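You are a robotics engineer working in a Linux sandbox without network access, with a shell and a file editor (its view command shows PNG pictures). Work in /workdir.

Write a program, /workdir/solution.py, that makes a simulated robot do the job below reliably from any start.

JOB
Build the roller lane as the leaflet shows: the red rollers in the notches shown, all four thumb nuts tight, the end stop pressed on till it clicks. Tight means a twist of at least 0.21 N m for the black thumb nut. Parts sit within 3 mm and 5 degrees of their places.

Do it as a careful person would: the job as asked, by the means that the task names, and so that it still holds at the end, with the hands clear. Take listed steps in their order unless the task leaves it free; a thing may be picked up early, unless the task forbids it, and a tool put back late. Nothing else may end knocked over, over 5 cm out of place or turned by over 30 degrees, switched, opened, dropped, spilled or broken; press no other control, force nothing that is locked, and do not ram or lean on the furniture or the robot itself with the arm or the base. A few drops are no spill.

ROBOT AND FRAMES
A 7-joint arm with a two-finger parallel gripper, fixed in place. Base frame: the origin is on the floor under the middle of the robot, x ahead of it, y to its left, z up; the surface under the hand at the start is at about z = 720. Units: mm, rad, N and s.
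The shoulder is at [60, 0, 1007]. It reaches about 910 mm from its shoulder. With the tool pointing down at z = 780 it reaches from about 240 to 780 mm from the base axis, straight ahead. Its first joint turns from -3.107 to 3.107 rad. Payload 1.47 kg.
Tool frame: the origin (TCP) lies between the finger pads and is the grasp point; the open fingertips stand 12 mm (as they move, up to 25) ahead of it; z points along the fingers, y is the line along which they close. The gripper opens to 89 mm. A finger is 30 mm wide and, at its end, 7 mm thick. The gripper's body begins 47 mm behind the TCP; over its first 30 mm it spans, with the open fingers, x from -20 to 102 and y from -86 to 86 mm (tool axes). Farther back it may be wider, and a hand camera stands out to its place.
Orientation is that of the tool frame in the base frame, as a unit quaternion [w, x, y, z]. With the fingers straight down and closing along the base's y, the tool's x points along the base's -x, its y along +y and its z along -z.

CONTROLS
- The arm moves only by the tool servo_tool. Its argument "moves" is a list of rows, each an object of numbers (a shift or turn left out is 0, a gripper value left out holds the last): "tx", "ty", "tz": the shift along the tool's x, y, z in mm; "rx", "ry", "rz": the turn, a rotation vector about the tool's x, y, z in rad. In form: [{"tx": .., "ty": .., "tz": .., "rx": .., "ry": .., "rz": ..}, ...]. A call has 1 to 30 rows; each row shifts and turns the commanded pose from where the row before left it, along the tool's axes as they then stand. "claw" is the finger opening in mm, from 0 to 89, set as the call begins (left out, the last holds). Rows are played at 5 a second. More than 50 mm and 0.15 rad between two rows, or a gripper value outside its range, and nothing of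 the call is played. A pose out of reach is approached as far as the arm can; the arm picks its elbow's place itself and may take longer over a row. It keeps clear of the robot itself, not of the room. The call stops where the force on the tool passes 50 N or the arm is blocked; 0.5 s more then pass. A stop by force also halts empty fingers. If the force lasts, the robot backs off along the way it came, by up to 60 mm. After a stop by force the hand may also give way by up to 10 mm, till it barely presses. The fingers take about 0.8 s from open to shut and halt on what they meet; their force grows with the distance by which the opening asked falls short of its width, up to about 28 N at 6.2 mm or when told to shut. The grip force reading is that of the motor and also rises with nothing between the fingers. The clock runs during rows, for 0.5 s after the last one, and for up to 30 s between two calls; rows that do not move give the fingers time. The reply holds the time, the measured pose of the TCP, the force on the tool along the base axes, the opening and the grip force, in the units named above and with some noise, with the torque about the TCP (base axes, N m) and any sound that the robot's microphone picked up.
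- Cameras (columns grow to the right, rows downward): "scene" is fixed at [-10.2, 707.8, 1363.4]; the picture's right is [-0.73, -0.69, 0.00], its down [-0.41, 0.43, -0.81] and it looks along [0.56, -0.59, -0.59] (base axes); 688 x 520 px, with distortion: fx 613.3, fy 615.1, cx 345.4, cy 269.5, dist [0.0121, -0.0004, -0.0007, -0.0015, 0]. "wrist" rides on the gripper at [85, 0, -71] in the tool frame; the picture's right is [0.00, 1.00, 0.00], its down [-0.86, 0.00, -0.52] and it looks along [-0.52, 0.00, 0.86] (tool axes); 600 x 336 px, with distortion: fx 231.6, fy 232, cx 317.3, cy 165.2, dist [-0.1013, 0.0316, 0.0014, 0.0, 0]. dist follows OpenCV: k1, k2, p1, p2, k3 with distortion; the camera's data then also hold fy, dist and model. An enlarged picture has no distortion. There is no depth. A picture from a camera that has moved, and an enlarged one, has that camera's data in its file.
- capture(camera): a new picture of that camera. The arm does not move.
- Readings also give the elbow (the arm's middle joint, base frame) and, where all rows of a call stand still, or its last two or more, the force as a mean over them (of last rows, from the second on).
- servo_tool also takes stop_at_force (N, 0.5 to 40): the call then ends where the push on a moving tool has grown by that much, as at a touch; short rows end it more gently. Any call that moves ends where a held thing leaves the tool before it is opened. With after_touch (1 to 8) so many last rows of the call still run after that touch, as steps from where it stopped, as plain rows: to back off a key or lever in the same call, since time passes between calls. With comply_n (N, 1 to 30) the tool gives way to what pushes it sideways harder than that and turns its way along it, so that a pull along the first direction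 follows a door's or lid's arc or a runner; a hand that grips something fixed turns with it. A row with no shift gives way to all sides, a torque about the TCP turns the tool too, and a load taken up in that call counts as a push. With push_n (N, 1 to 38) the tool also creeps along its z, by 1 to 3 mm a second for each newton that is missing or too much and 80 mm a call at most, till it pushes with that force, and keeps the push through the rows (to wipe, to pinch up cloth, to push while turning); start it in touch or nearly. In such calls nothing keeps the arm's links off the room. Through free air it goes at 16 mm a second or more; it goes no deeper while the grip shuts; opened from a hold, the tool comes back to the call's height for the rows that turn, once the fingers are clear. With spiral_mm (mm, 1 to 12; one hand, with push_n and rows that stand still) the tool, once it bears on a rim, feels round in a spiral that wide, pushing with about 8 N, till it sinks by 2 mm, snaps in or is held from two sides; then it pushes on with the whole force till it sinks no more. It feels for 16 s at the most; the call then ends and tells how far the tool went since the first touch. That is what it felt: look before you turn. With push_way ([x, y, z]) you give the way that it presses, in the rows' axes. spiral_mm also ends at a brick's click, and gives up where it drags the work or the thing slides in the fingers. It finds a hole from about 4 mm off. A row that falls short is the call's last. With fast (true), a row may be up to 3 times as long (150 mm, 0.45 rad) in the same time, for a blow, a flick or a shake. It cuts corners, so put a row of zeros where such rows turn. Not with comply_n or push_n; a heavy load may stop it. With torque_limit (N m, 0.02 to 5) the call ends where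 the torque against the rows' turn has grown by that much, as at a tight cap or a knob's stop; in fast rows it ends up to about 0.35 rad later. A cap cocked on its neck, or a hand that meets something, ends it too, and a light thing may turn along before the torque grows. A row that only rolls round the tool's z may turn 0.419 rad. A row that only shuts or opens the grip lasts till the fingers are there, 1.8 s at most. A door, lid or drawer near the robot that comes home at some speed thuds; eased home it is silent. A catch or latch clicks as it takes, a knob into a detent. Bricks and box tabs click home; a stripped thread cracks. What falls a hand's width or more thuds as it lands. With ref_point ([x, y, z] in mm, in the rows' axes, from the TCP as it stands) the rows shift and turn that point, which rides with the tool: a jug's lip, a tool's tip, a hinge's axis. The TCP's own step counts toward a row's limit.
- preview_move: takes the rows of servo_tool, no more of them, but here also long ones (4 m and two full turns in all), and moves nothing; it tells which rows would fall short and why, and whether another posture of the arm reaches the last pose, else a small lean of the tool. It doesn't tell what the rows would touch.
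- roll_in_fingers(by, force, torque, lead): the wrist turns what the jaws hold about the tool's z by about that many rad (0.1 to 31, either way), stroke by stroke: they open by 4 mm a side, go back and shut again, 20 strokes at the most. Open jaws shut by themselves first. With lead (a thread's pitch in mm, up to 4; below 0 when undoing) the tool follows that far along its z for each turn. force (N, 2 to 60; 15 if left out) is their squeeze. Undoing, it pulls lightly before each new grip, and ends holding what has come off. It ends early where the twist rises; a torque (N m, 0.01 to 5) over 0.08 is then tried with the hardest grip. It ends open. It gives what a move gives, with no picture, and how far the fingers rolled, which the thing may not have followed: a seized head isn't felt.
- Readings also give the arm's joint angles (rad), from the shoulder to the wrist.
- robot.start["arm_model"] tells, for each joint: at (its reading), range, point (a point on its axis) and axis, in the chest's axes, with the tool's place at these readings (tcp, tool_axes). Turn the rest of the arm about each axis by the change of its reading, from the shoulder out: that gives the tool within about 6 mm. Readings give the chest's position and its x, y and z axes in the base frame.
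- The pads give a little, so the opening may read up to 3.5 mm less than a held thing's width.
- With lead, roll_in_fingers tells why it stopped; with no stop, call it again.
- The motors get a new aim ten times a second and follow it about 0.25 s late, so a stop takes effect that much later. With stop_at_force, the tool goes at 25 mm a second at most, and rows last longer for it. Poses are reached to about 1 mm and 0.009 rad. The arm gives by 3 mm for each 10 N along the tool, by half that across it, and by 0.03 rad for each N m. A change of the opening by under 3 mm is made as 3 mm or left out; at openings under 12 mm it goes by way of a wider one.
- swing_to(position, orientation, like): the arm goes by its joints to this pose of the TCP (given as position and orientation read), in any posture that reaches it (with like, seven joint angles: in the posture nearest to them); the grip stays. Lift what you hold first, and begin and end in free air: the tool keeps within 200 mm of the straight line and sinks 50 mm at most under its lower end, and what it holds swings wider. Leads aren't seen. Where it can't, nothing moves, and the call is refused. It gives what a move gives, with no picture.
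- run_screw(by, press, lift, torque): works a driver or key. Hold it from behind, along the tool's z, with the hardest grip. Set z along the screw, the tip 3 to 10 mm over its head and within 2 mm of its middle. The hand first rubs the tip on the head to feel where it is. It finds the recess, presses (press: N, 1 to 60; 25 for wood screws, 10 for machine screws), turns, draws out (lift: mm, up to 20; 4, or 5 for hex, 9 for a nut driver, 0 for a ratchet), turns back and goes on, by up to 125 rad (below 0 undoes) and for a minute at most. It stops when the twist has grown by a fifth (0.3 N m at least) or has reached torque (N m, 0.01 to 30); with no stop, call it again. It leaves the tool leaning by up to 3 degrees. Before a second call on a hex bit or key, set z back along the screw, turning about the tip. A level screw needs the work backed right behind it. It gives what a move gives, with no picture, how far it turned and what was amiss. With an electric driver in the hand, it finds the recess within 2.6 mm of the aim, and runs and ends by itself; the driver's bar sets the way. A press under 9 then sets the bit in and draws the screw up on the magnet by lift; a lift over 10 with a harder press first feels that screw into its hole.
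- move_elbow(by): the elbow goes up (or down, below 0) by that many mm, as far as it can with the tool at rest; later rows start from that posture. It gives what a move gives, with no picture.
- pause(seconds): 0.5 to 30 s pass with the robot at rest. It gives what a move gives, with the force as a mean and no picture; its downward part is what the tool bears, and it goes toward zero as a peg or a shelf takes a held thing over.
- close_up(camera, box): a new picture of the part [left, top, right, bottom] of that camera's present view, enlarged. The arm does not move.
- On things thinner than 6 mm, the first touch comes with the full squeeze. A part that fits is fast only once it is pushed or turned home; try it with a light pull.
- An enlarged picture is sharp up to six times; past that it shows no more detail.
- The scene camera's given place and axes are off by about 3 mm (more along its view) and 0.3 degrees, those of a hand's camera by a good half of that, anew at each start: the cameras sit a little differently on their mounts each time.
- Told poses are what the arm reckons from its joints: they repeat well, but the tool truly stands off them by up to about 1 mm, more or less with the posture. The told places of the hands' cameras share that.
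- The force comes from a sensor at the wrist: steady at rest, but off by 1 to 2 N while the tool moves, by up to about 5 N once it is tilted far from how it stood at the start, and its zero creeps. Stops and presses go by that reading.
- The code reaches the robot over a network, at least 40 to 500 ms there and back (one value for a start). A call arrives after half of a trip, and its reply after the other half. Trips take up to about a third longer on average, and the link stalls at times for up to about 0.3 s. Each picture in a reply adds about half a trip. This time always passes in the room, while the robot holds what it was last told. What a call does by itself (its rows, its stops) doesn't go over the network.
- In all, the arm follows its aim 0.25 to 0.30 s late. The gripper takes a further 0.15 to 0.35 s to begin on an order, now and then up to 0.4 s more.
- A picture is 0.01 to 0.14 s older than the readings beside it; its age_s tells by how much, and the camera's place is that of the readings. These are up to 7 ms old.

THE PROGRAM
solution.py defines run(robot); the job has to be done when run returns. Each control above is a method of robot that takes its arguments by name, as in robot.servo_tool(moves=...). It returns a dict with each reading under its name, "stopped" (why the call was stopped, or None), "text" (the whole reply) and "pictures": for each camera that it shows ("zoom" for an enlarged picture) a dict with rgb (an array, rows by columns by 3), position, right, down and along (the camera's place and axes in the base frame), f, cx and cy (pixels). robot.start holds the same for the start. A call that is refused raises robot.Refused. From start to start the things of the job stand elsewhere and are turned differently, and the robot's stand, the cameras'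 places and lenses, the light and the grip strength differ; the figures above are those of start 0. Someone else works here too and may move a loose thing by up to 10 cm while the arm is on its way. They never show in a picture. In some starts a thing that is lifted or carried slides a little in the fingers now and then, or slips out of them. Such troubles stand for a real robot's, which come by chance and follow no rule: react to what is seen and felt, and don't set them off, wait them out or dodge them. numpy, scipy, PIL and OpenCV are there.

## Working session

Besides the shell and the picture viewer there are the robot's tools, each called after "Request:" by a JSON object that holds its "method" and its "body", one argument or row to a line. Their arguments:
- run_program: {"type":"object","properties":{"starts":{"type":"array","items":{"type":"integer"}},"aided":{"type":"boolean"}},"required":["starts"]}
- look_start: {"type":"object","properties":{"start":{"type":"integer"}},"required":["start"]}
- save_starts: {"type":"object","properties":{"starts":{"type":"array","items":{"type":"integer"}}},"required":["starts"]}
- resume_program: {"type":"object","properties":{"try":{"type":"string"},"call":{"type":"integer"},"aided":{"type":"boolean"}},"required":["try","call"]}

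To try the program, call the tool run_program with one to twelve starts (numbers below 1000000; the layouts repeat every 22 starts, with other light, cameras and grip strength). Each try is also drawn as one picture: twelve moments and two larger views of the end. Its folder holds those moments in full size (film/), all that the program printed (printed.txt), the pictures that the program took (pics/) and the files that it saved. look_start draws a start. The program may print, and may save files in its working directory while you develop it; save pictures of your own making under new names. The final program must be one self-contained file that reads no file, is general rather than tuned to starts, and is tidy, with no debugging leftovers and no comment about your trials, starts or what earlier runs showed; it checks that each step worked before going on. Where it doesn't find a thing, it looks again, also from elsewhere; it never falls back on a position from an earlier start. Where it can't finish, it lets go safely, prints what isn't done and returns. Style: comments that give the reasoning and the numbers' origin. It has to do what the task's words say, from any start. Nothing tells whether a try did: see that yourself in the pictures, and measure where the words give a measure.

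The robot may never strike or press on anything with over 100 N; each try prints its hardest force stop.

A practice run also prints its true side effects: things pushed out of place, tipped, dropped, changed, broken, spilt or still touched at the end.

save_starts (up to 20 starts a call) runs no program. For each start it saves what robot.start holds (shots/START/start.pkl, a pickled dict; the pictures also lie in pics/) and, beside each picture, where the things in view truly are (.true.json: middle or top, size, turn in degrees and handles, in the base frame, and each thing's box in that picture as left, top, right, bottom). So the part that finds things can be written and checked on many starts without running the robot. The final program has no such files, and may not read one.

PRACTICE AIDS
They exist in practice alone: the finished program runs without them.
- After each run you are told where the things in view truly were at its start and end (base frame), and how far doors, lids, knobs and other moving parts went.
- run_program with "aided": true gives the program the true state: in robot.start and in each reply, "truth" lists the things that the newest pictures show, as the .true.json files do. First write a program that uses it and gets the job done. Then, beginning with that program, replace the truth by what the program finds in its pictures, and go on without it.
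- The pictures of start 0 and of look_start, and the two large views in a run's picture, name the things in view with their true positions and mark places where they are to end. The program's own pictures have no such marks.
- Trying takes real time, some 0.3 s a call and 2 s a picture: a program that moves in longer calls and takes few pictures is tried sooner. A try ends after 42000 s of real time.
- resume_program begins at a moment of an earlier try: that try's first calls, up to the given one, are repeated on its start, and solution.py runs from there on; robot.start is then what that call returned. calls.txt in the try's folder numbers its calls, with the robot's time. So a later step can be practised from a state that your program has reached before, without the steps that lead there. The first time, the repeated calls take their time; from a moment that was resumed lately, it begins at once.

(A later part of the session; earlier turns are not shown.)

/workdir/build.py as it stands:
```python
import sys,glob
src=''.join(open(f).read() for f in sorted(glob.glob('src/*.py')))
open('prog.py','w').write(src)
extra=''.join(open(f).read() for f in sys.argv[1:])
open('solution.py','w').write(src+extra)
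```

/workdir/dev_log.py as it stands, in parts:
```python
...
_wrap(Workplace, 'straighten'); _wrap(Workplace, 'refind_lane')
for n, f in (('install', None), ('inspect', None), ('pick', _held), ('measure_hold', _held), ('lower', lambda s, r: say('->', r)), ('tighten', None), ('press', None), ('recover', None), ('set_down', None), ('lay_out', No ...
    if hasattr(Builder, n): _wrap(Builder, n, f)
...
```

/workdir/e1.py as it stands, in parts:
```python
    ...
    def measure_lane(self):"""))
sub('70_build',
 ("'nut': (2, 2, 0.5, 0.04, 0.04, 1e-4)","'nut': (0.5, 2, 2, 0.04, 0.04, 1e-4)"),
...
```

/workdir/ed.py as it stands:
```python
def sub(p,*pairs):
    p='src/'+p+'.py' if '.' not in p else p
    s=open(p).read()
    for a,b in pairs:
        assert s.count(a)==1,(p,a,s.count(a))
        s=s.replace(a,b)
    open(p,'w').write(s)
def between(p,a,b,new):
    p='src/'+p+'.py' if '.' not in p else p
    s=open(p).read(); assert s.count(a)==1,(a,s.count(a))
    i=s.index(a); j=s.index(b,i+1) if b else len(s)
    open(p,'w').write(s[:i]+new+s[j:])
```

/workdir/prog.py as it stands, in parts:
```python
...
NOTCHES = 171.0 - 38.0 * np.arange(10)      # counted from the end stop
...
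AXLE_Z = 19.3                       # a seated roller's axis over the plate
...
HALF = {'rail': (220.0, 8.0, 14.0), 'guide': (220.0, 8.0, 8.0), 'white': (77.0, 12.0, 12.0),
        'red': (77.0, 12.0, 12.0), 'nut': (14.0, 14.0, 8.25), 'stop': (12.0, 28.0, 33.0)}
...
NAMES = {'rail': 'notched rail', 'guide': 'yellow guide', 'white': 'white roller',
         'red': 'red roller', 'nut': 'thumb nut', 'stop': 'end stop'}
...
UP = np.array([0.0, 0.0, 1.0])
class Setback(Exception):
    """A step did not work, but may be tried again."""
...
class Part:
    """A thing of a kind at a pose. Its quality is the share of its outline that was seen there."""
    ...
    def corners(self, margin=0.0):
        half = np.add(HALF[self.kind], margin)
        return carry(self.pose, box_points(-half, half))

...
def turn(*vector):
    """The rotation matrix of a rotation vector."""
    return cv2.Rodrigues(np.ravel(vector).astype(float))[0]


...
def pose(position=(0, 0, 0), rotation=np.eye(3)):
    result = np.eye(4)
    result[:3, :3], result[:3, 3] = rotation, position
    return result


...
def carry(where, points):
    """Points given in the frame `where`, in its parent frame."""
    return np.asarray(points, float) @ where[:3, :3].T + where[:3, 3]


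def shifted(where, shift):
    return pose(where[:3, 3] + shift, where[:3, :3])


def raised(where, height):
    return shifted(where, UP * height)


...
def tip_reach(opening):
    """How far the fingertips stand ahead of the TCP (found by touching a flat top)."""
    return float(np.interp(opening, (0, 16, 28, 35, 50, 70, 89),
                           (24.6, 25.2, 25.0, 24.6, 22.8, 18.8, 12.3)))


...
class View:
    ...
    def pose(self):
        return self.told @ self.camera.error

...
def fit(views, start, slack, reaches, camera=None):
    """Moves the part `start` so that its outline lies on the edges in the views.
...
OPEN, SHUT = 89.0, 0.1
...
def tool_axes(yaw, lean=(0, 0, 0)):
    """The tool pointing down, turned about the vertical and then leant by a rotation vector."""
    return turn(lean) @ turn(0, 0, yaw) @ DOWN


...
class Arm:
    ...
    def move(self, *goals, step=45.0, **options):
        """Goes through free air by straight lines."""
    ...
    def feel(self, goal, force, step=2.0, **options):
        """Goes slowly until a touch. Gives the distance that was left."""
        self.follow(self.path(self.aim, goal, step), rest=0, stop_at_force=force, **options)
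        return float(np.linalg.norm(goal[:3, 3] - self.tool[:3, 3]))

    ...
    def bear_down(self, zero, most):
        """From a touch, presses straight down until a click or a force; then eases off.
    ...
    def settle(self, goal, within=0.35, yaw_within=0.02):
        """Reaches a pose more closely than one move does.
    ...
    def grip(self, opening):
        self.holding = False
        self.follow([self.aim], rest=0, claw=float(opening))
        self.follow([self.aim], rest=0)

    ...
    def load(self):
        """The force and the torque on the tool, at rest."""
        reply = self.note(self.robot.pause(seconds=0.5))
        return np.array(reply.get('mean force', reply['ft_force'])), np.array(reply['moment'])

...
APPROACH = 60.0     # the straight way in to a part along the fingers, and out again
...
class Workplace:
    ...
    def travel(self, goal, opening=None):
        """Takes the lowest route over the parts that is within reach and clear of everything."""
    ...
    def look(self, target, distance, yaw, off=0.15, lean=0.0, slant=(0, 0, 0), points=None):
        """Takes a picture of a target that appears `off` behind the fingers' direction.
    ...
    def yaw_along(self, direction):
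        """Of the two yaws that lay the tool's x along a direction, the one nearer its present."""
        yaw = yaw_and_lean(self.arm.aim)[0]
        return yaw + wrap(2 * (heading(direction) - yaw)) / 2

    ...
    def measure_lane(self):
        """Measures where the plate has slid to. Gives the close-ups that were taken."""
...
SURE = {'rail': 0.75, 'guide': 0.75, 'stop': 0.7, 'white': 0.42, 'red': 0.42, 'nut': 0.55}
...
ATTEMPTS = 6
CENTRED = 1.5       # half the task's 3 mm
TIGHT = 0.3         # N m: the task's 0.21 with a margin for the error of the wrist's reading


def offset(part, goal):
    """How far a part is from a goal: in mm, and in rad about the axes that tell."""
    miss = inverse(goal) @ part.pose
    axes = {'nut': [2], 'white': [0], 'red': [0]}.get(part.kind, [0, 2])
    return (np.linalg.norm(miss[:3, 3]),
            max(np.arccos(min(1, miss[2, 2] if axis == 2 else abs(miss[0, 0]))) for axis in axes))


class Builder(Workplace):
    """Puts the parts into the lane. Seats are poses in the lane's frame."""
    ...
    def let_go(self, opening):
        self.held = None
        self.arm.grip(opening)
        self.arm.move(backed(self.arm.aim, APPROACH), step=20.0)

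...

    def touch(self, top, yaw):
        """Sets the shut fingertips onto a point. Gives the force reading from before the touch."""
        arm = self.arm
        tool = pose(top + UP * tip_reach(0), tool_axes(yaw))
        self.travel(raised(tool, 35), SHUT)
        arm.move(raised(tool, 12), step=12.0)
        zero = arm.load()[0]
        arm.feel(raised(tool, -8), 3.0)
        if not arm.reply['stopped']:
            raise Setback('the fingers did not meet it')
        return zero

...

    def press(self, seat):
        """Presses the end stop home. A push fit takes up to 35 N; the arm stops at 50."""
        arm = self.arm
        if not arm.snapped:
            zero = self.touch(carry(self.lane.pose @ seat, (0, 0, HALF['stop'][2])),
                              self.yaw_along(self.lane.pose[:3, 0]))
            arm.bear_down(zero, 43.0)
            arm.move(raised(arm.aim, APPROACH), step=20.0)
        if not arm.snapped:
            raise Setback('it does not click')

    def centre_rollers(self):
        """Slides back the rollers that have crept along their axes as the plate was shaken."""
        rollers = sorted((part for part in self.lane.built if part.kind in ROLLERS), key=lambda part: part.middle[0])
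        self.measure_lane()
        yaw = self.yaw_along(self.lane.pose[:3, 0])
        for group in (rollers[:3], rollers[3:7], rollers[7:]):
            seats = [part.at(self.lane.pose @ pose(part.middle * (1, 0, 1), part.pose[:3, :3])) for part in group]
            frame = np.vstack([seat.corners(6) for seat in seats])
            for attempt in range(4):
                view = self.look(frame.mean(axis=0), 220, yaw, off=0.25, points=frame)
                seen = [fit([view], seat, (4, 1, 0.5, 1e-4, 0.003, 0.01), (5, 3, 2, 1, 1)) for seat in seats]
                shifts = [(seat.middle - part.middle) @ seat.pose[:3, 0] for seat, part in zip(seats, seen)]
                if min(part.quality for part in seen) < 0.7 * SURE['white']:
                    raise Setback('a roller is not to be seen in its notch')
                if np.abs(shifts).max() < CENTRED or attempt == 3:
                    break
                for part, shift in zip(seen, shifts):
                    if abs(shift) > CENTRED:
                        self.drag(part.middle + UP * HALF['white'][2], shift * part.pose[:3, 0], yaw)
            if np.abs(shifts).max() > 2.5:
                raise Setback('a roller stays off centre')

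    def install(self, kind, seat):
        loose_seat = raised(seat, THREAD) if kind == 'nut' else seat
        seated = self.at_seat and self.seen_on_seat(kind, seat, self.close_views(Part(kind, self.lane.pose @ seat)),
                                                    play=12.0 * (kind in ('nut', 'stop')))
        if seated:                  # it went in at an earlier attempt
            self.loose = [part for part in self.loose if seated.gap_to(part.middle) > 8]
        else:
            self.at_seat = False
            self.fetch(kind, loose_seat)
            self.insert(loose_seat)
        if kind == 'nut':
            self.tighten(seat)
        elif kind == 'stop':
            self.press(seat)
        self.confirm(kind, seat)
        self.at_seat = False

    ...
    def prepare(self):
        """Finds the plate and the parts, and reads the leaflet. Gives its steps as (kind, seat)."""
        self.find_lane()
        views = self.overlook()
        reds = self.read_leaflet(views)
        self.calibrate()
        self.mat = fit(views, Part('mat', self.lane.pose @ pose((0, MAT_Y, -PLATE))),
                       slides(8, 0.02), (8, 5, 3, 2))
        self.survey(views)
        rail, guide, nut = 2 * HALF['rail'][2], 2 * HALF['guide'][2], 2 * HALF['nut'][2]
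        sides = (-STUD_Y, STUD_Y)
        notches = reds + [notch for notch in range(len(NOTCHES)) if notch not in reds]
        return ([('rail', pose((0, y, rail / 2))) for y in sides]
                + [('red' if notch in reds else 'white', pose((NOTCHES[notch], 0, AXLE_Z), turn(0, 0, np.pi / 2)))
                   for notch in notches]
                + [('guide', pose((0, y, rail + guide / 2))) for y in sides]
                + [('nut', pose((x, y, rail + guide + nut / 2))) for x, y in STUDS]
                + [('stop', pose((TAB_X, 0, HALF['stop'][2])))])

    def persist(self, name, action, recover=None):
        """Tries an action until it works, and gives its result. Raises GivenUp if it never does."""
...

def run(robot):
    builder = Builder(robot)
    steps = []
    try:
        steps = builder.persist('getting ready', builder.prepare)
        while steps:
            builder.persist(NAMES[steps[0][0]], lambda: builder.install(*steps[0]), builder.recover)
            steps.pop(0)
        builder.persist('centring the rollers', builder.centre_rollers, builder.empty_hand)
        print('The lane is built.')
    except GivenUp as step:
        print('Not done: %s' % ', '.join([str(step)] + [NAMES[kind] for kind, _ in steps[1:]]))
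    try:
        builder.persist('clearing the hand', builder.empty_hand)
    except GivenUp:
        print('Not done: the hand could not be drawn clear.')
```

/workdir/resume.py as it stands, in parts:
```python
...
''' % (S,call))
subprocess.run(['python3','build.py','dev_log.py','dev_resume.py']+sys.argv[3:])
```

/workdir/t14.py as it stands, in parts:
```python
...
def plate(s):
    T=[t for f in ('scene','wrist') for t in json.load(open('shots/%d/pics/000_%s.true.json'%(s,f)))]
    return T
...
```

Request:
{"method": "resume_program", "body": {
  "try": "runs/015_start0",
  "call": 686
}}

```text
start 0: the program ran to its end; ended at 1878 s after 61 calls; force stops 0; side effects: none; picture: runs/019_start0/film.png
truly, at the start (base frame, mm): notched rail middle [459.0, 20.0, 740.0], turned -90.0 degrees; yellow guide middle [377.0, 20.0, 734.0], turned -90.0 degrees; notched rail middle [418.0, 20.0, 740.0], turned -90.0 degrees; yellow guide middle [300.0, -44.0, 728.0], turned -92.0 degrees; white roller middle [461.0, 360.0, 738.0], turned -90.0 degrees; red brake roller middle [513.0, -320.0, 738.0], turned -90.0 degrees; white roller middle [357.0, 360.0, 738.0], turned -90.0 degrees; white roller middle [408.0, -357.0, 738.0], turned 99.0 degrees; red brake roller middle [513.0, 360.0, 738.0], turned -90.0 degrees; white roller middle [565.0, -320.0, 738.0], turned -90.0 degrees; white roller middle [298.0, 301.0, 732.0], turned 95.0 degrees; white roller middle [461.0, -320.0, 738.0], turned -90.0 degrees; white roller middle [565.0, 360.0, 738.0], turned -90.0 degrees; white roller middle [357.0, -320.0, 738.0], turned -90.0 degrees; black thumb nut middle [672.0, 302.0, 731.0], turned -114.0 degrees; black thumb nut middle [627.0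, 352.0, 734.0], turned -90.0 degrees
truly, at the end (base frame, mm): notched rail middle [645.0, 20.0, 746.0], turned -90.0 degrees; yellow guide middle [644.0, 21.0, 768.0], turned -90.0 degrees; notched rail middle [503.0, 20.0, 746.0], turned -90.0 degrees; yellow guide middle [502.0, 21.0, 768.0], turned -90.0 degrees; white roller middle [576.0, 77.0, 751.0], turned 180.0 degrees; red brake roller middle [576.0, 40.0, 751.0], turned 0.0 degrees; white roller middle [576.0, 1.0, 751.0], turned 180.0 degrees; white roller middle [573.0, -112.0, 751.0], turned 180.0 degrees; red brake roller middle [576.0, 154.0, 751.0], turned 180.0 degrees; white roller middle [576.0, 116.0, 751.0], turned 0.0 degrees; white roller middle [573.0, -151.0, 751.0], turned 0.0 degrees; white roller middle [575.0, -36.0, 751.0], turned 0.0 degrees; white roller middle [576.0, 192.0, 751.0], turned 180.0 degrees; white roller middle [573.0, -74.0, 751.0], turned 0.0 degrees; black thumb nut middle [645.0, 225.0, 784.0], turned 148.0 degrees; black thumb nut middle [503.0, 225.0, 784.0], turned -138.0 degrees
shifts [2.04 2.19 2.16 2.19]
[575.9, -37.0, 787.2] [ 0.    0.04 -0.17]
  [574.7, -36.7, 787.2] [ 0.   -0.05 -0.2 ]
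  [574.7, -36.7, 787.2] [ 0.01 -0.04 -0.15]
  [573.2, -36.7, 787.2] [ 0.24 -0.04 -0.31]
  [571.9, -36.6, 787.4] [ 0.27  0.04 -0.13]
[575.7, -74.4, 787.1] [-2.83  0.14  5.79]
  [575.6, -74.5, 787.1] [-0.72 -0.16  4.85]
  [575.6, -74.5, 787.1] [-0.36 -0.24  4.66]
  [575.0, -74.4, 787.1] [ 1.33 -0.05  4.01]
  [573.8, -74.5, 786.9] [ 1.34 -0.18  4.04]
grip 24.0 [575.7, -112.2, 773.7] (array([-1.74, -0.85,  1.43]), array([ 0.07,  0.04, -0.02]))
  [573.7, -112.0, 773.8] [0.18, -0.86, 1.49]
grip 22.8 [575.6, -150.2, 777.1] (array([ 0.  , -0.35,  1.49]), array([0.06, 0.07, 0.  ]))
  [573.5, -150.8, 777.1] [0.2, -0.19, 1.55]
shifts [ 1.81 -0.35  0.26  0.22]
calls 715 real 192
```

```bash
cd /workdir && cat > e2.py <<'E'
from ed import *
between('70_build','    def touch(self','    def install','''    def press(self, seat):
        """Presses the end stop home with the shut fingers."""
        arm = self.arm
        top = carry(self.lane.pose @ seat, (0, 0, HALF['stop'][2]))
        tool = pose(top + UP * tip_reach(0), tool_axes(self.yaw_along(self.lane.pose[:3, 0])))
        if not arm.snapped:
            self.travel(raised(tool, 35), SHUT)
            arm.move(raised(tool, 14), step=12.0)
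            zero = arm.load()[0]
            if arm.feel(raised(tool, -8), 3.0) > 3:
                arm.bear_down(zero, 43.0)       # a push fit takes up to 35 N; the arm stops at 50
            arm.move(raised(arm.aim, APPROACH), step=20.0)
        if not arm.snapped:
            raise Setback('it does not click')

    def slide(self, roller, shift):
        """Shifts a seated roller along its axis. The fingertips go just past its widest."""
        arm, width = self.arm, 2 * HALF[roller.kind][1]
        tool = pose(roller.middle + UP * (tip_reach(width) - 1),
                    tool_axes(self.yaw_along(roller.pose[:3, 0])))
        self.travel(raised(tool, 40), width + 6)
        arm.settle(raised(tool, 20), 0.6)
        if arm.feel(tool, 4.0) > 3:
            raise Setback('the fingers met something')
        arm.grip(0)
        arm.move(shifted(arm.aim, shift * roller.pose[:3, 0]))
        self.let_go(width + 6)

    def centre_rollers(self):
        """Slides back the rollers that have crept along their axes as the nuts shook the plate."""
        self.measure_lane()
        yaw = self.yaw_along(self.lane.pose[:3, 0])
        for notches in (NOTCHES[:3], NOTCHES[3:7], NOTCHES[7:]):
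            seats = [Part('white', self.lane.pose @ roller_seat(x)) for x in notches]
            frame = np.vstack([seat.corners(6) for seat in seats])
            for limit in (1.2, 1.5, 2.0, 2.5):      # the task allows 3 mm
                view = self.look(frame.mean(axis=0), 220, yaw, off=0.25, points=frame)
                seen = [fit([view], seat, (4, 1, 0.5, 1e-4, 0.003, 0.01), (5, 3, 2, 1, 1))
                        for seat in seats]
                if min(roller.quality for roller in seen) < 0.7 * SURE['white']:
                    raise Setback('a roller is not to be seen in its notch')
                shifts = [(seat.middle - roller.middle) @ seat.pose[:3, 0]
                          for seat, roller in zip(seats, seen)]
                if np.abs(shifts).max() < limit:
                    break
                for roller, shift in zip(seen, shifts):
                    if abs(shift) >= limit:
                        self.slide(roller, shift)
            else:
                raise Setback('a roller stays off centre')

''')
sub('70_build',("CENTRED = 1.5       # half the task's 3 mm\n",""),
("pose((NOTCHES[notch], 0, AXLE_Z), turn(0, 0, np.pi / 2)))\n                   for notch in notches]","roller_seat(NOTCHES[notch])) for notch in notches]"),
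("def offset(part, goal):","def roller_seat(x):\n    return pose((x, 0, AXLE_Z), turn(0, 0, np.pi / 2))\n\n\ndef offset(part, goal):"))
between('70_build','def run(robot)',None,'''def run(robot):
    builder = Builder(robot)
    steps = []
    try:
        steps = builder.persist('getting ready', builder.prepare)
        while steps:
            kind, seat = steps[0]
            if kind == 'stop':      # it will leave the fingers no room at the first roller
                builder.persist('centring the rollers', builder.centre_rollers, builder.recover)
            builder.persist(NAMES[kind], lambda: builder.install(kind, seat), builder.recover)
            steps.pop(0)
        print('The lane is built.')
    except GivenUp as step:
        print('Gave up at: %s. Not built: %s.'
              % (step, ', '.join(NAMES[kind] for kind, _ in steps) or 'anything'))
    try:
        builder.persist('clearing the hand', builder.empty_hand)
    except GivenUp:
        print('The hand could not be drawn clear.')
''')
sub('dev_log.py',("('drag', None)","('slide', None)"))
E
python3 e2.py && python3 build.py dev_log.py && python3 -c "import solution" && python3 -m pyflakes prog.py; df -h . | tail -1
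```

```text
/dev/vda        252G  2.0G   80G   3% /
python3.13: No module named pyflakes
```

Request:
{"method": "run_program", "body": {
  "starts": [0,1,2,3,4,5,6,7,8,9,10,11]
}}

```text
start 0: the program ran to its end; ended at 2733 s after 1263 calls; force stops 0; side effects: none; picture: runs/020_start0/film.png
truly, at the start (base frame, mm): notched rail middle [459.0, 20.0, 740.0], turned -90.0 degrees; yellow guide middle [377.0, 20.0, 734.0], turned -90.0 degrees; notched rail middle [418.0, 20.0, 740.0], turned -90.0 degrees; yellow guide middle [300.0, -44.0, 728.0], turned -92.0 degrees; white roller middle [461.0, 360.0, 738.0], turned -90.0 degrees; red brake roller middle [513.0, -320.0, 738.0], turned -90.0 degrees; white roller middle [357.0, 360.0, 738.0], turned -90.0 degrees; white roller middle [408.0, -357.0, 738.0], turned 99.0 degrees; red brake roller middle [513.0, 360.0, 738.0], turned -90.0 degrees; white roller middle [565.0, -320.0, 738.0], turned -90.0 degrees; white roller middle [298.0, 301.0, 732.0], turned 95.0 degrees; white roller middle [461.0, -320.0, 738.0], turned -90.0 degrees; white roller middle [565.0, 360.0, 738.0], turned -90.0 degrees; white roller middle [357.0, -320.0, 738.0], turned -90.0 degrees; black thumb nut middle [672.0, 302.0, 731.0], turned -114.0 degrees; black thumb nut middle [627.0, 352.0, 734.0], turned -90.0 degrees
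truly, at the end (base frame, mm): notched rail middle [503.0, 21.0, 746.0], turned -90.0 degrees; yellow guide middle [645.0, 21.0, 768.0], turned -90.0 degrees; notched rail middle [645.0, 20.0, 746.0], turned -90.0 degrees; yellow guide middle [503.0, 20.0, 768.0], turned -90.0 degrees; white roller middle [574.0, 78.0, 751.0], turned 180.0 degrees; red brake roller middle [573.0, 40.0, 751.0], turned 0.0 degrees; white roller middle [573.0, 2.0, 751.0], turned 180.0 degrees; white roller middle [572.0, -112.0, 751.0], turned 180.0 degrees; red brake roller middle [575.0, 154.0, 751.0], turned 180.0 degrees; white roller middle [574.0, 116.0, 751.0], turned 0.0 degrees; white roller middle [572.0, -151.0, 751.0], turned 0.0 degrees; white roller middle [573.0, -36.0, 751.0], turned 0.0 degrees; white roller middle [575.0, 191.0, 751.0], turned 180.0 degrees; white roller middle [573.0, -74.0, 751.0], turned 0.0 degrees; black thumb nut middle [646.0, 225.0, 784.0], turned 128.0 degrees; black thumb nut middle [504.0, 225.0, 784.0], turned -132.0 degrees
white roller: none is to be seen
yellow guide: the hand has no room to set it down
yellow guide: it does not go in
yellow guide: it does not go in
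The lane is built.
calls 1263 real 5715

start 1: the program ran to its end; ended at 2141 s after 857 calls; force stops 0; side effects: none; picture: runs/020_start1/film.png
truly, at the start (base frame, mm): notched rail middle [409.0, -80.0, 740.0], turned -90.0 degrees; yellow guide middle [327.0, -80.0, 734.0], turned -90.0 degrees; notched rail middle [368.0, -80.0, 740.0], turned -90.0 degrees; yellow guide middle [282.0, -105.0, 734.0], turned -93.0 degrees; white roller middle [411.0, 260.0, 738.0], turned -90.0 degrees; red brake roller middle [463.0, -420.0, 738.0], turned -90.0 degrees; white roller middle [307.0, 260.0, 738.0], turned -90.0 degrees; white roller middle [359.0, -420.0, 738.0], turned -90.0 degrees; red brake roller middle [461.0, 414.0, 732.0], turned 18.0 degrees; white roller middle [585.0, -493.0, 738.0], turned -26.0 degrees; white roller middle [359.0, 260.0, 738.0], turned -90.0 degrees; white roller middle [411.0, -420.0, 738.0], turned -90.0 degrees; white roller middle [515.0, 260.0, 738.0], turned -90.0 degrees; white roller middle [307.0, -420.0, 738.0], turned -90.0 degrees; black thumb nut middle [577.0, 192.0, 734.0], turned -90.0 degrees; black thumb nut middle [577.0, 252.0, 734.0], turned -90.0 degrees
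truly, at the end (base frame, mm): notched rail middle [595.0, -80.0, 746.0], turned -90.0 degrees; yellow guide middle [595.0, -80.0, 768.0], turned -90.0 degrees; notched rail middle [453.0, -79.0, 746.0], turned -90.0 degrees; yellow guide middle [452.0, -79.0, 768.0], turned -90.0 degrees; white roller middle [524.0, 16.0, 751.0], turned 180.0 degrees; red brake roller middle [525.0, -60.0, 751.0], turned 0.0 degrees; white roller middle [524.0, -212.0, 751.0], turned 180.0 degrees; white roller middle [524.0, -98.0, 751.0], turned 0.0 degrees; red brake roller middle [525.0, 54.0, 751.0], turned 0.0 degrees; white roller middle [523.0, -136.0, 751.0], turned 0.0 degrees; white roller middle [524.0, -251.0, 751.0], turned 180.0 degrees; white roller middle [524.0, -22.0, 751.0], turned 0.0 degrees; white roller middle [524.0, 92.0, 751.0], turned 180.0 degrees; white roller middle [523.0, -174.0, 751.0], turned 180.0 degrees; black thumb nut middle [453.0, 125.0, 784.0], turned -126.0 degrees; black thumb nut middle [595.0, 125.0, 784.0], turned -133.0 degrees
notched rail: it slipped out of the fingers
white roller: it slipped out of the fingers
The lane is built.
calls 857 real 4838

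start 2: the program ran to its end; ended at 2437 s after 1003 calls; force stops 0; side effects: none; picture: runs/020_start2/film.png
truly, at the start (base frame, mm): notched rail middle [459.0, 20.0, 740.0], turned -90.0 degrees; yellow guide middle [377.0, 20.0, 734.0], turned -90.0 degrees; notched rail middle [418.0, 20.0, 740.0], turned -90.0 degrees; yellow guide middle [337.0, 20.0, 734.0], turned -90.0 degrees; white roller middle [461.0, 360.0, 738.0], turned -90.0 degrees; red brake roller middle [513.0, -320.0, 738.0], turned -90.0 degrees; white roller middle [329.0, 432.0, 738.0], turned -83.0 degrees; white roller middle [409.0, -320.0, 738.0], turned -90.0 degrees; red brake roller middle [513.0, 360.0, 738.0], turned -90.0 degrees; white roller middle [565.0, -320.0, 738.0], turned -90.0 degrees; white roller middle [384.0, 386.0, 738.0], turned 84.0 degrees; white roller middle [461.0, -320.0, 738.0], turned -90.0 degrees; white roller middle [565.0, 360.0, 738.0], turned -90.0 degrees; white roller middle [357.0, -320.0, 738.0], turned -90.0 degrees; black thumb nut middle [610.0, 293.0, 734.0], turned -155.0 degrees; black thumb nut middle [671.0, 302.0, 731.0], turned -107.0 degrees
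truly, at the end (base frame, mm): notched rail middle [646.0, 21.0, 746.0], turned -90.0 degrees; yellow guide middle [646.0, 20.0, 768.0], turned -90.0 degrees; notched rail middle [503.0, 21.0, 746.0], turned -90.0 degrees; yellow guide middle [504.0, 21.0, 768.0], turned -90.0 degrees; white roller middle [574.0, -112.0, 751.0], turned 180.0 degrees; red brake roller middle [575.0, 40.0, 751.0], turned 0.0 degrees; white roller middle [574.0, -150.0, 751.0], turned 180.0 degrees; white roller middle [574.0, -36.0, 751.0], turned 0.0 degrees; red brake roller middle [575.0, 154.0, 751.0], turned 180.0 degrees; white roller middle [574.0, 116.0, 751.0], turned 0.0 degrees; white roller middle [574.0, 192.0, 751.0], turned 0.0 degrees; white roller middle [574.0, 2.0, 751.0], turned 0.0 degrees; white roller middle [574.0, 78.0, 751.0], turned 180.0 degrees; white roller middle [573.0, -74.0, 751.0], turned 0.0 degrees; black thumb nut middle [503.0, 226.0, 784.0], turned -179.0 degrees; black thumb nut middle [645.0, 226.0, 784.0], turned -164.0 degrees
notched rail: it is no longer where it was
notched rail: it is no longer where it was
white roller: no place from which to look
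thumb nut: the fingers missed it
end stop: the hand has no room to grip it
end stop: the hand has no room to grip it
end stop: the hand has no room to grip it
end stop: the hand has no room to grip it
end stop: the hand has no room to grip it
end stop: the hand has no room to grip it
Gave up at: end stop. Not built: end stop.
calls 1003 real 4755

start 3: the program ran to its end; ended at 141 s after 97 calls; force stops 0; side effects: lane rail0 is still touched; picture: runs/020_start3/film.png
truly, at the start (base frame, mm): notched rail middle [409.0, 70.0, 740.0], turned -90.0 degrees; yellow guide middle [327.0, 70.0, 734.0], turned -90.0 degrees; notched rail middle [368.0, 70.0, 740.0], turned -90.0 degrees; yellow guide middle [257.0, 23.0, 728.0], turned -89.0 degrees; white roller middle [411.0, 410.0, 738.0], turned -90.0 degrees; red brake roller middle [463.0, -270.0, 738.0], turned -90.0 degrees; white roller middle [310.0, 475.0, 738.0], turned 83.0 degrees; white roller middle [359.0, -270.0, 738.0], turned -90.0 degrees; red brake roller middle [463.0, 410.0, 738.0], turned -90.0 degrees; white roller middle [515.0, -270.0, 738.0], turned -90.0 degrees; white roller middle [359.0, 410.0, 738.0], turned -90.0 degrees; white roller middle [411.0, -270.0, 738.0], turned -90.0 degrees; white roller middle [515.0, 410.0, 738.0], turned -90.0 degrees; white roller middle [282.0, -306.0, 738.0], turned -112.0 degrees; black thumb nut middle [590.0, 408.0, 734.0], turned 119.0 degrees; black thumb nut middle [623.0, 339.0, 728.0], turned -74.0 degrees
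truly, at the end (base frame, mm): notched rail middle [480.0, 1.0, 1029.0], turned -90.0 degrees; yellow guide middle [327.0, 70.0, 734.0], turned -90.0 degrees; notched rail middle [368.0, 70.0, 740.0], turned -90.0 degrees; yellow guide middle [257.0, 23.0, 728.0], turned -89.0 degrees; white roller middle [411.0, 410.0, 738.0], turned -90.0 degrees; red brake roller middle [463.0, -270.0, 738.0], turned -90.0 degrees; white roller middle [310.0, 475.0, 738.0], turned 83.0 degrees; white roller middle [359.0, -270.0, 738.0], turned -90.0 degrees; red brake roller middle [463.0, 410.0, 738.0], turned -90.0 degrees; white roller middle [515.0, -270.0, 738.0], turned -90.0 degrees; white roller middle [359.0, 410.0, 738.0], turned -90.0 degrees; white roller middle [411.0, -270.0, 738.0], turned -90.0 degrees; white roller middle [515.0, 410.0, 738.0], turned -90.0 degrees; white roller middle [282.0, -306.0, 738.0], turned -112.0 degrees; black thumb nut middle [590.0, 408.0, 734.0], turned 119.0 degrees; black thumb nut middle [623.0, 339.0, 728.0], turned -74.0 degrees
notched rail: it found no way there; nothing moved
notched rail: it found no way there; nothing moved
notched rail: it found no way there; nothing moved
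notched rail: it found no way there; nothing moved
notched rail: it found no way there; nothing moved
notched rail: it found no way there; nothing moved
Gave up at: notched rail. Not built: notched rail, notched rail, red roller, red roller, white roller, white roller, white roller, white roller, white roller, white roller, white roller, white roller, yellow guide, yellow guide, thumb nut, thumb nut, thumb nut, thumb nut, end stop.
clearing the hand: it found no way there; nothing moved
clearing the hand: it found no way there; nothing moved
clearing the hand: it found no way there; nothing moved
clearing the hand: it found no way there; nothing moved
clearing the hand: it found no way there; nothing moved
clearing the hand: it found no way there; nothing moved
The hand could not be drawn clear.
calls 97 real 187

start 4: the program ran to its end; ended at 2202 s after 752 calls; force stops 0; side effects: none; picture: runs/020_start4/film.png
truly, at the start (base frame, mm): notched rail middle [509.0, 70.0, 740.0], turned -90.0 degrees; yellow guide middle [427.0, 70.0, 734.0], turned -90.0 degrees; notched rail middle [468.0, 70.0, 740.0], turned -90.0 degrees; yellow guide middle [387.0, 70.0, 734.0], turned -90.0 degrees; white roller middle [511.0, 410.0, 738.0], turned -90.0 degrees; red brake roller middle [563.0, -270.0, 738.0], turned -90.0 degrees; white roller middle [407.0, 410.0, 738.0], turned -90.0 degrees; white roller middle [459.0, -270.0, 738.0], turned -90.0 degrees; red brake roller middle [562.0, 460.0, 738.0], turned -83.0 degrees; white roller middle [703.0, -318.0, 738.0], turned -4.0 degrees; white roller middle [459.0, 410.0, 738.0], turned -90.0 degrees; white roller middle [511.0, -270.0, 738.0], turned -90.0 degrees; white roller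 middle [615.0, 410.0, 738.0], turned -90.0 degrees; white roller middle [407.0, -270.0, 738.0], turned -90.0 degrees; black thumb nut middle [697.0, 416.0, 734.0], turned 6.0 degrees; black thumb nut middle [723.0, 374.0, 728.0], turned -179.0 degrees
truly, at the end (base frame, mm): notched rail middle [695.0, 71.0, 746.0], turned -90.0 degrees; yellow guide middle [695.0, 71.0, 768.0], turned -90.0 degrees; notched rail middle [553.0, 71.0, 746.0], turned -90.0 degrees; yellow guide middle [553.0, 70.0, 768.0], turned -90.0 degrees; white roller middle [623.0, 242.0, 751.0], turned 180.0 degrees; red brake roller middle [625.0, 90.0, 751.0], turned 0.0 degrees; white roller middle [625.0, -100.0, 751.0], turned 180.0 degrees; white roller middle [624.0, -24.0, 751.0], turned 0.0 degrees; red brake roller middle [626.0, 204.0, 751.0], turned 180.0 degrees; white roller middle [624.0, -62.0, 751.0], turned 0.0 degrees; white roller middle [624.0, 128.0, 751.0], turned 180.0 degrees; white roller middle [623.0, 52.0, 751.0], turned 0.0 degrees; white roller middle [625.0, 166.0, 751.0], turned 180.0 degrees; white roller middle [624.0, 14.0, 751.0], turned 0.0 degrees; black thumb nut middle [695.0, 275.0, 784.0], turned -68.0 degrees; black thumb nut middle [694.0, -135.0, 784.0], turned 151.0 degrees
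The lane is built.
calls 752 real 4885

start 5: the program ran to its end; ended at 965 s after 467 calls; force stops 0; side effects: none; picture: runs/020_start5/film.png
truly, at the start (base frame, mm): notched rail middle [509.0, -130.0, 740.0], turned -90.0 degrees; yellow guide middle [427.0, -130.0, 734.0], turned -90.0 degrees; notched rail middle [468.0, -130.0, 740.0], turned -90.0 degrees; yellow guide middle [387.0, -130.0, 734.0], turned -90.0 degrees; white roller middle [511.0, 210.0, 738.0], turned -90.0 degrees; red brake roller middle [563.0, -470.0, 738.0], turned -90.0 degrees; white roller middle [352.0, 230.0, 732.0], turned 91.0 degrees; white roller middle [459.0, -470.0, 738.0], turned -90.0 degrees; red brake roller middle [563.0, 210.0, 738.0], turned -90.0 degrees; white roller middle [684.0, -520.0, 738.0], turned -158.0 degrees; white roller middle [459.0, 210.0, 738.0], turned -90.0 degrees; white roller middle [511.0, -470.0, 738.0], turned -90.0 degrees; white roller middle [615.0, 210.0, 738.0], turned -90.0 degrees; white roller middle [384.0, -504.0, 738.0], turned 93.0 degrees; black thumb nut middle [677.0, 142.0, 734.0], turned -90.0 degrees; black thumb nut middle [677.0, 202.0, 734.0], turned -90.0 degrees
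truly, at the end (base frame, mm): notched rail middle [696.0, -130.0, 746.0], turned -90.0 degrees; yellow guide middle [427.0, -130.0, 734.0], turned -90.0 degrees; notched rail middle [554.0, -130.0, 746.0], turned -90.0 degrees; yellow guide middle [387.0, -130.0, 734.0], turned -90.0 degrees; white roller middle [624.0, -73.0, 751.0], turned 180.0 degrees; red brake roller middle [624.0, -111.0, 751.0], turned 0.0 degrees; white roller middle [352.0, 230.0, 732.0], turned 91.0 degrees; white roller middle [624.0, -186.0, 751.0], turned 0.0 degrees; red brake roller middle [624.0, 4.0, 751.0], turned 180.0 degrees; white roller middle [685.0, -520.0, 738.0], turned -158.0 degrees; white roller middle [624.0, -35.0, 751.0], turned 180.0 degrees; white roller middle [624.0, -148.0, 751.0], turned 0.0 degrees; white roller middle [624.0, 42.0, 751.0], turned -180.0 degrees; white roller middle [383.0, -504.0, 738.0], turned 93.0 degrees; black thumb nut middle [677.0, 142.0, 734.0], turned -90.0 degrees; black thumb nut middle [677.0, 202.0, 734.0], turned -90.0 degrees
notched rail: it slipped out of the fingers
white roller: no place from which to look
white roller: no place from which to look
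white roller: no place from which to look
white roller: no place from which to look
white roller: no place from which to look
white roller: no place from which to look
Gave up at: white roller. Not built: white roller, white roller, white roller, yellow guide, yellow guide, thumb nut, thumb nut, thumb nut, thumb nut, end stop.
calls 467 real 1298

start 6: the program ran to its end; ended at 2296 s after 982 calls; force stops 0; side effects: none; picture: runs/020_start6/film.png
truly, at the start (base frame, mm): notched rail middle [459.0, 20.0, 740.0], turned -90.0 degrees; yellow guide middle [377.0, 20.0, 734.0], turned -90.0 degrees; notched rail middle [418.0, 20.0, 740.0], turned -90.0 degrees; yellow guide middle [337.0, 20.0, 734.0], turned -90.0 degrees; white roller middle [461.0, 360.0, 738.0], turned -90.0 degrees; red brake roller middle [513.0, -320.0, 738.0], turned -90.0 degrees; white roller middle [329.0, 395.0, 738.0], turned -61.0 degrees; white roller middle [409.0, -320.0, 738.0], turned -90.0 degrees; red brake roller middle [504.0, 488.0, 732.0], turned -178.0 degrees; white roller middle [635.0, -385.0, 738.0], turned 34.0 degrees; white roller middle [409.0, 360.0, 738.0], turned -90.0 degrees; white roller middle [461.0, -320.0, 738.0], turned -90.0 degrees; white roller middle [565.0, 360.0, 738.0], turned -90.0 degrees; white roller middle [357.0, -320.0, 738.0], turned -90.0 degrees; black thumb nut middle [673.0, 293.0, 731.0], turned -134.0 degrees; black thumb nut middle [627.0, 352.0, 734.0], turned -90.0 degrees
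truly, at the end (base frame, mm): notched rail middle [645.0, 20.0, 746.0], turned -90.0 degrees; yellow guide middle [645.0, 19.0, 768.0], turned -90.0 degrees; notched rail middle [503.0, 20.0, 746.0], turned -90.0 degrees; yellow guide middle [504.0, 20.0, 768.0], turned -90.0 degrees; white roller middle [574.0, 115.0, 751.0], turned 180.0 degrees; red brake roller middle [574.0, 40.0, 751.0], turned 0.0 degrees; white roller middle [574.0, -150.0, 751.0], turned 0.0 degrees; white roller middle [575.0, -74.0, 751.0], turned 0.0 degrees; red brake roller middle [575.0, 153.0, 751.0], turned 180.0 degrees; white roller middle [574.0, -112.0, 751.0], turned 0.0 degrees; white roller middle [574.0, 78.0, 751.0], turned 180.0 degrees; white roller middle [574.0, 1.0, 751.0], turned 0.0 degrees; white roller middle [574.0, 190.0, 751.0], turned 180.0 degrees; white roller middle [574.0, -37.0, 751.0], turned 0.0 degrees; black thumb nut middle [646.0, 225.0, 784.0], turned 106.0 degrees; black thumb nut middle [504.0, 225.0, 784.0], turned -147.0 degrees
yellow guide: it does not go in
yellow guide: it does not go in
The lane is built.
calls 982 real 4801

start 7: the program ran to its end; ended at 2711 s after 1300 calls; force stops 0; side effects: none; picture: runs/020_start7/film.png
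truly, at the start (base frame, mm): notched rail middle [409.0, -80.0, 740.0], turned -90.0 degrees; yellow guide middle [327.0, -80.0, 734.0], turned -90.0 degrees; notched rail middle [368.0, -80.0, 740.0], turned -90.0 degrees; yellow guide middle [287.0, -80.0, 734.0], turned -90.0 degrees; white roller middle [411.0, 260.0, 738.0], turned -90.0 degrees; red brake roller middle [463.0, -420.0, 738.0], turned -90.0 degrees; white roller middle [307.0, 260.0, 738.0], turned -90.0 degrees; white roller middle [359.0, -420.0, 738.0], turned -90.0 degrees; red brake roller middle [463.0, 260.0, 738.0], turned -90.0 degrees; white roller middle [515.0, -420.0, 738.0], turned -90.0 degrees; white roller middle [359.0, 260.0, 738.0], turned -90.0 degrees; white roller middle [411.0, -420.0, 738.0], turned -90.0 degrees; white roller middle [515.0, 260.0, 738.0], turned -90.0 degrees; white roller middle [287.0, -492.0, 738.0], turned -80.0 degrees; black thumb nut middle [622.0, 187.0, 731.0], turned -26.0 degrees; black thumb nut middle [577.0, 252.0, 734.0], turned -90.0 degrees
truly, at the end (base frame, mm): notched rail middle [596.0, -79.0, 746.0], turned -90.0 degrees; yellow guide middle [595.0, -80.0, 768.0], turned -90.0 degrees; notched rail middle [453.0, -79.0, 746.0], turned -90.0 degrees; yellow guide middle [454.0, -80.0, 768.0], turned -90.0 degrees; white roller middle [525.0, -174.0, 751.0], turned -180.0 degrees; red brake roller middle [524.0, -60.0, 751.0], turned 0.0 degrees; white roller middle [525.0, -22.0, 751.0], turned -180.0 degrees; white roller middle [525.0, -136.0, 751.0], turned 0.0 degrees; red brake roller middle [524.0, 54.0, 751.0], turned -180.0 degrees; white roller middle [525.0, 16.0, 751.0], turned 0.0 degrees; white roller middle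 [524.0, -212.0, 751.0], turned -180.0 degrees; white roller middle [525.0, -98.0, 751.0], turned 0.0 degrees; white roller middle [525.0, 92.0, 751.0], turned -180.0 degrees; white roller middle [525.0, -251.0, 751.0], turned 0.0 degrees; black thumb nut middle [596.0, 125.0, 784.0], turned -124.0 degrees; black thumb nut middle [454.0, 125.0, 784.0], turned -140.0 degrees
yellow guide: it does not go in
yellow guide: it does not go in
yellow guide: it does not go in
yellow guide: it does not go in
The lane is built.
calls 1300 real 5628

start 8: the program ran to its end; ended at 1569 s after 786 calls; force stops 0; side effects: none; picture: runs/020_start8/film.png
truly, at the start (base frame, mm): notched rail middle [409.0, 20.0, 740.0], turned -90.0 degrees; yellow guide middle [327.0, 20.0, 734.0], turned -90.0 degrees; notched rail middle [368.0, 20.0, 740.0], turned -90.0 degrees; yellow guide middle [287.0, 20.0, 734.0], turned -90.0 degrees; white roller middle [411.0, 360.0, 738.0], turned -90.0 degrees; red brake roller middle [463.0, -320.0, 738.0], turned -90.0 degrees; white roller middle [282.0, 411.0, 738.0], turned 81.0 degrees; white roller middle [359.0, -320.0, 738.0], turned -90.0 degrees; red brake roller middle [463.0, 360.0, 738.0], turned -90.0 degrees; white roller middle [515.0, -320.0, 738.0], turned -90.0 degrees; white roller middle [359.0, 360.0, 738.0], turned -90.0 degrees; white roller middle [411.0, -320.0, 738.0], turned -90.0 degrees; white roller middle [515.0, 360.0, 738.0], turned -90.0 degrees; white roller middle [307.0, -320.0, 738.0], turned -90.0 degrees; black thumb nut middle [570.0, 360.0, 734.0], turned 63.0 degrees; black thumb nut middle [623.0, 372.0, 731.0], turned -14.0 degrees
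truly, at the end (base frame, mm): notched rail middle [596.0, 20.0, 746.0], turned -90.0 degrees; yellow guide middle [596.0, 20.0, 768.0], turned -90.0 degrees; notched rail middle [453.0, 20.0, 746.0], turned -90.0 degrees; yellow guide middle [454.0, 20.0, 768.0], turned -90.0 degrees; white roller middle [523.0, 1.0, 751.0], turned 180.0 degrees; red brake roller middle [523.0, 39.0, 751.0], turned 0.0 degrees; white roller middle [523.0, -152.0, 751.0], turned 0.0 degrees; white roller middle [523.0, -74.0, 751.0], turned 0.0 degrees; red brake roller middle [523.0, 153.0, 751.0], turned 180.0 degrees; white roller middle [523.0, 115.0, 751.0], turned 0.0 degrees; white roller middle [523.0, 76.0, 751.0], turned 180.0 degrees; white roller middle [523.0, -112.0, 751.0], turned 0.0 degrees; white roller middle [523.0, 191.0, 751.0], turned -180.0 degrees; white roller middle [523.0, -36.0, 751.0], turned 0.0 degrees; black thumb nut middle [453.0, 225.0, 784.0], turned 21.0 degrees; black thumb nut middle [623.0, 372.0, 731.0], turned -15.0 degrees
yellow guide: the hand has no room to set it down
thumb nut: the fingers missed it
thumb nut: it slipped out of the fingers
thumb nut: it does not sit in its place
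thumb nut: it is not where it was seen
thumb nut: it is not where it was seen
thumb nut: it is no longer where it was
Gave up at: thumb nut. Not built: thumb nut, thumb nut, thumb nut, end stop.
calls 786 real 3114

start 9: the program ran to its end; ended at 1427 s after 846 calls; force stops 0; side effects: none; picture: runs/020_start9/film.png
truly, at the start (base frame, mm): notched rail middle [509.0, -30.0, 740.0], turned -90.0 degrees; yellow guide middle [427.0, -30.0, 734.0], turned -90.0 degrees; notched rail middle [468.0, -30.0, 740.0], turned -90.0 degrees; yellow guide middle [387.0, -30.0, 734.0], turned -90.0 degrees; white roller middle [511.0, 310.0, 738.0], turned -90.0 degrees; red brake roller middle [563.0, -370.0, 738.0], turned -90.0 degrees; white roller middle [336.0, 302.0, 732.0], turned 96.0 degrees; white roller middle [459.0, -370.0, 738.0], turned -90.0 degrees; red brake roller middle [563.0, 310.0, 738.0], turned -90.0 degrees; white roller middle [615.0, -370.0, 738.0], turned -90.0 degrees; white roller middle [438.0, 407.0, 736.0], turned 119.0 degrees; white roller middle [511.0, -370.0, 738.0], turned -90.0 degrees; white roller middle [615.0, 310.0, 738.0], turned -90.0 degrees; white roller middle [407.0, -370.0, 738.0], turned -90.0 degrees; black thumb nut middle [677.0, 242.0, 734.0], turned -90.0 degrees; black thumb nut middle [709.0, 304.0, 734.0], turned -32.0 degrees
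truly, at the end (base frame, mm): notched rail middle [553.0, -30.0, 746.0], turned -90.0 degrees; yellow guide middle [457.0, -25.0, 734.0], turned 89.0 degrees; notched rail middle [695.0, -29.0, 746.0], turned -90.0 degrees; yellow guide middle [387.0, -30.0, 734.0], turned -90.0 degrees; white roller middle [623.0, -125.0, 751.0], turned -180.0 degrees; red brake roller middle [624.0, -11.0, 751.0], turned 0.0 degrees; white roller middle [624.0, -162.0, 751.0], turned 0.0 degrees; white roller middle [624.0, -48.0, 751.0], turned 0.0 degrees; red brake roller middle [624.0, 104.0, 751.0], turned -180.0 degrees; white roller middle [624.0, 66.0, 751.0], turned 0.0 degrees; white roller middle [623.0, -201.0, 751.0], turned -180.0 degrees; white roller middle [624.0, 28.0, 751.0], turned 0.0 degrees; white roller middle [624.0, 141.0, 751.0], turned -180.0 degrees; white roller middle [624.0, -86.0, 751.0], turned 0.0 degrees; black thumb nut middle [677.0, 242.0, 734.0], turned -90.0 degrees; black thumb nut middle [709.0, 304.0, 734.0], turned -32.0 degrees
yellow guide: the hand has no room to set it down
yellow guide: the hand has no room to set it down
yellow guide: the hand has no room to set it down
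yellow guide: the hand has no room to set it down
yellow guide: the hand has no room to set it down
yellow guide: the hand has no room to set it down
Gave up at: yellow guide. Not built: yellow guide, yellow guide, thumb nut, thumb nut, thumb nut, thumb nut, end stop.
calls 846 real 2165

start 10: the program ran to its end; ended at 2379 s after 1081 calls; force stops 0; side effects: none; picture: runs/020_start10/film.png
truly, at the start (base frame, mm): notched rail middle [409.0, 20.0, 740.0], turned -90.0 degrees; yellow guide middle [327.0, 20.0, 734.0], turned -90.0 degrees; notched rail middle [368.0, 20.0, 740.0], turned -90.0 degrees; yellow guide middle [287.0, 20.0, 734.0], turned -90.0 degrees; white roller middle [421.0, 515.0, 732.0], turned 178.0 degrees; red brake roller middle [463.0, -320.0, 738.0], turned -90.0 degrees; white roller middle [307.0, 360.0, 738.0], turned -90.0 degrees; white roller middle [359.0, -320.0, 738.0], turned -90.0 degrees; red brake roller middle [463.0, 360.0, 738.0], turned -90.0 degrees; white roller middle [515.0, -320.0, 738.0], turned -90.0 degrees; white roller middle [359.0, 360.0, 738.0], turned -90.0 degrees; white roller middle [411.0, -320.0, 738.0], turned -90.0 degrees; white roller middle [515.0, 360.0, 738.0], turned -90.0 degrees; white roller middle [307.0, -320.0, 738.0], turned -90.0 degrees; black thumb nut middle [621.0, 291.0, 731.0], turned 76.0 degrees; black thumb nut middle [568.0, 313.0, 734.0], turned -24.0 degrees
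truly, at the end (base frame, mm): notched rail middle [596.0, 20.0, 746.0], turned -90.0 degrees; yellow guide middle [595.0, 20.0, 768.0], turned -90.0 degrees; notched rail middle [453.0, 21.0, 746.0], turned -90.0 degrees; yellow guide middle [453.0, 20.0, 768.0], turned -90.0 degrees; white roller middle [522.0, -151.0, 751.0], turned 180.0 degrees; red brake roller middle [524.0, 40.0, 751.0], turned 0.0 degrees; white roller middle [523.0, -113.0, 751.0], turned 180.0 degrees; white roller middle [523.0, -36.0, 751.0], turned 0.0 degrees; red brake roller middle [524.0, 154.0, 751.0], turned 180.0 degrees; white roller middle [524.0, 116.0, 751.0], turned 0.0 degrees; white roller middle [524.0, 78.0, 751.0], turned 180.0 degrees; white roller middle [524.0, -75.0, 751.0], turned 0.0 degrees; white roller middle [524.0, 192.0, 751.0], turned 180.0 degrees; white roller middle [523.0, 2.0, 751.0], turned 0.0 degrees; black thumb nut middle [595.0, 225.0, 784.0], turned -50.0 degrees; black thumb nut middle [453.0, 225.0, 784.0], turned -49.0 degrees
yellow guide: the hand has no room to set it down
yellow guide: it does not go in
end stop: it is not where it was seen
end stop: it is not where it was seen
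end stop: it is not where it was seen
end stop: it is not where it was seen
end stop: it is not where it was seen
end stop: it is not where it was seen
Gave up at: end stop. Not built: end stop.
calls 1081 real 5130

start 11: the program ran to its end; ended at 1800 s after 676 calls; force stops 0; side effects: none; picture: runs/020_start11/film.png
truly, at the start (base frame, mm): notched rail middle [509.0, -30.0, 740.0], turned -90.0 degrees; yellow guide middle [427.0, -30.0, 734.0], turned -90.0 degrees; notched rail middle [468.0, -30.0, 740.0], turned -90.0 degrees; yellow guide middle [387.0, -30.0, 734.0], turned -90.0 degrees; white roller middle [511.0, 310.0, 738.0], turned -90.0 degrees; red brake roller middle [563.0, -370.0, 738.0], turned -90.0 degrees; white roller middle [407.0, 310.0, 738.0], turned -90.0 degrees; white roller middle [459.0, -370.0, 738.0], turned -90.0 degrees; red brake roller middle [563.0, 310.0, 738.0], turned -90.0 degrees; white roller middle [615.0, -370.0, 738.0], turned -90.0 degrees; white roller middle [459.0, 310.0, 738.0], turned -90.0 degrees; white roller middle [511.0, -370.0, 738.0], turned -90.0 degrees; white roller middle [615.0, 310.0, 738.0], turned -90.0 degrees; white roller middle [407.0, -370.0, 738.0], turned -90.0 degrees; black thumb nut middle [694.0, 239.0, 734.0], turned -138.0 degrees; black thumb nut middle [665.0, 294.0, 734.0], turned -126.0 degrees
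truly, at the end (base frame, mm): notched rail middle [694.0, -31.0, 746.0], turned -90.0 degrees; yellow guide middle [693.0, -31.0, 768.0], turned -90.0 degrees; notched rail middle [551.0, -31.0, 746.0], turned -90.0 degrees; yellow guide middle [552.0, -30.0, 768.0], turned -90.0 degrees; white roller middle [624.0, -203.0, 751.0], turned 180.0 degrees; red brake roller middle [624.0, -12.0, 751.0], turned 0.0 degrees; white roller middle [624.0, 25.0, 751.0], turned 180.0 degrees; white roller middle [624.0, -126.0, 751.0], turned 0.0 degrees; red brake roller middle [624.0, 103.0, 751.0], turned 180.0 degrees; white roller middle [625.0, 65.0, 751.0], turned 0.0 degrees; white roller middle [624.0, -164.0, 751.0], turned 180.0 degrees; white roller middle [624.0, -49.0, 751.0], turned 0.0 degrees; white roller middle [625.0, 139.0, 751.0], turned 180.0 degrees; white roller middle [624.0, -87.0, 751.0], turned 0.0 degrees; black thumb nut middle [694.0, 174.0, 784.0], turned 178.0 degrees; black thumb nut middle [694.0, -236.0, 784.0], turned 145.0 degrees
The lane is built.
calls 676 real 4369
```

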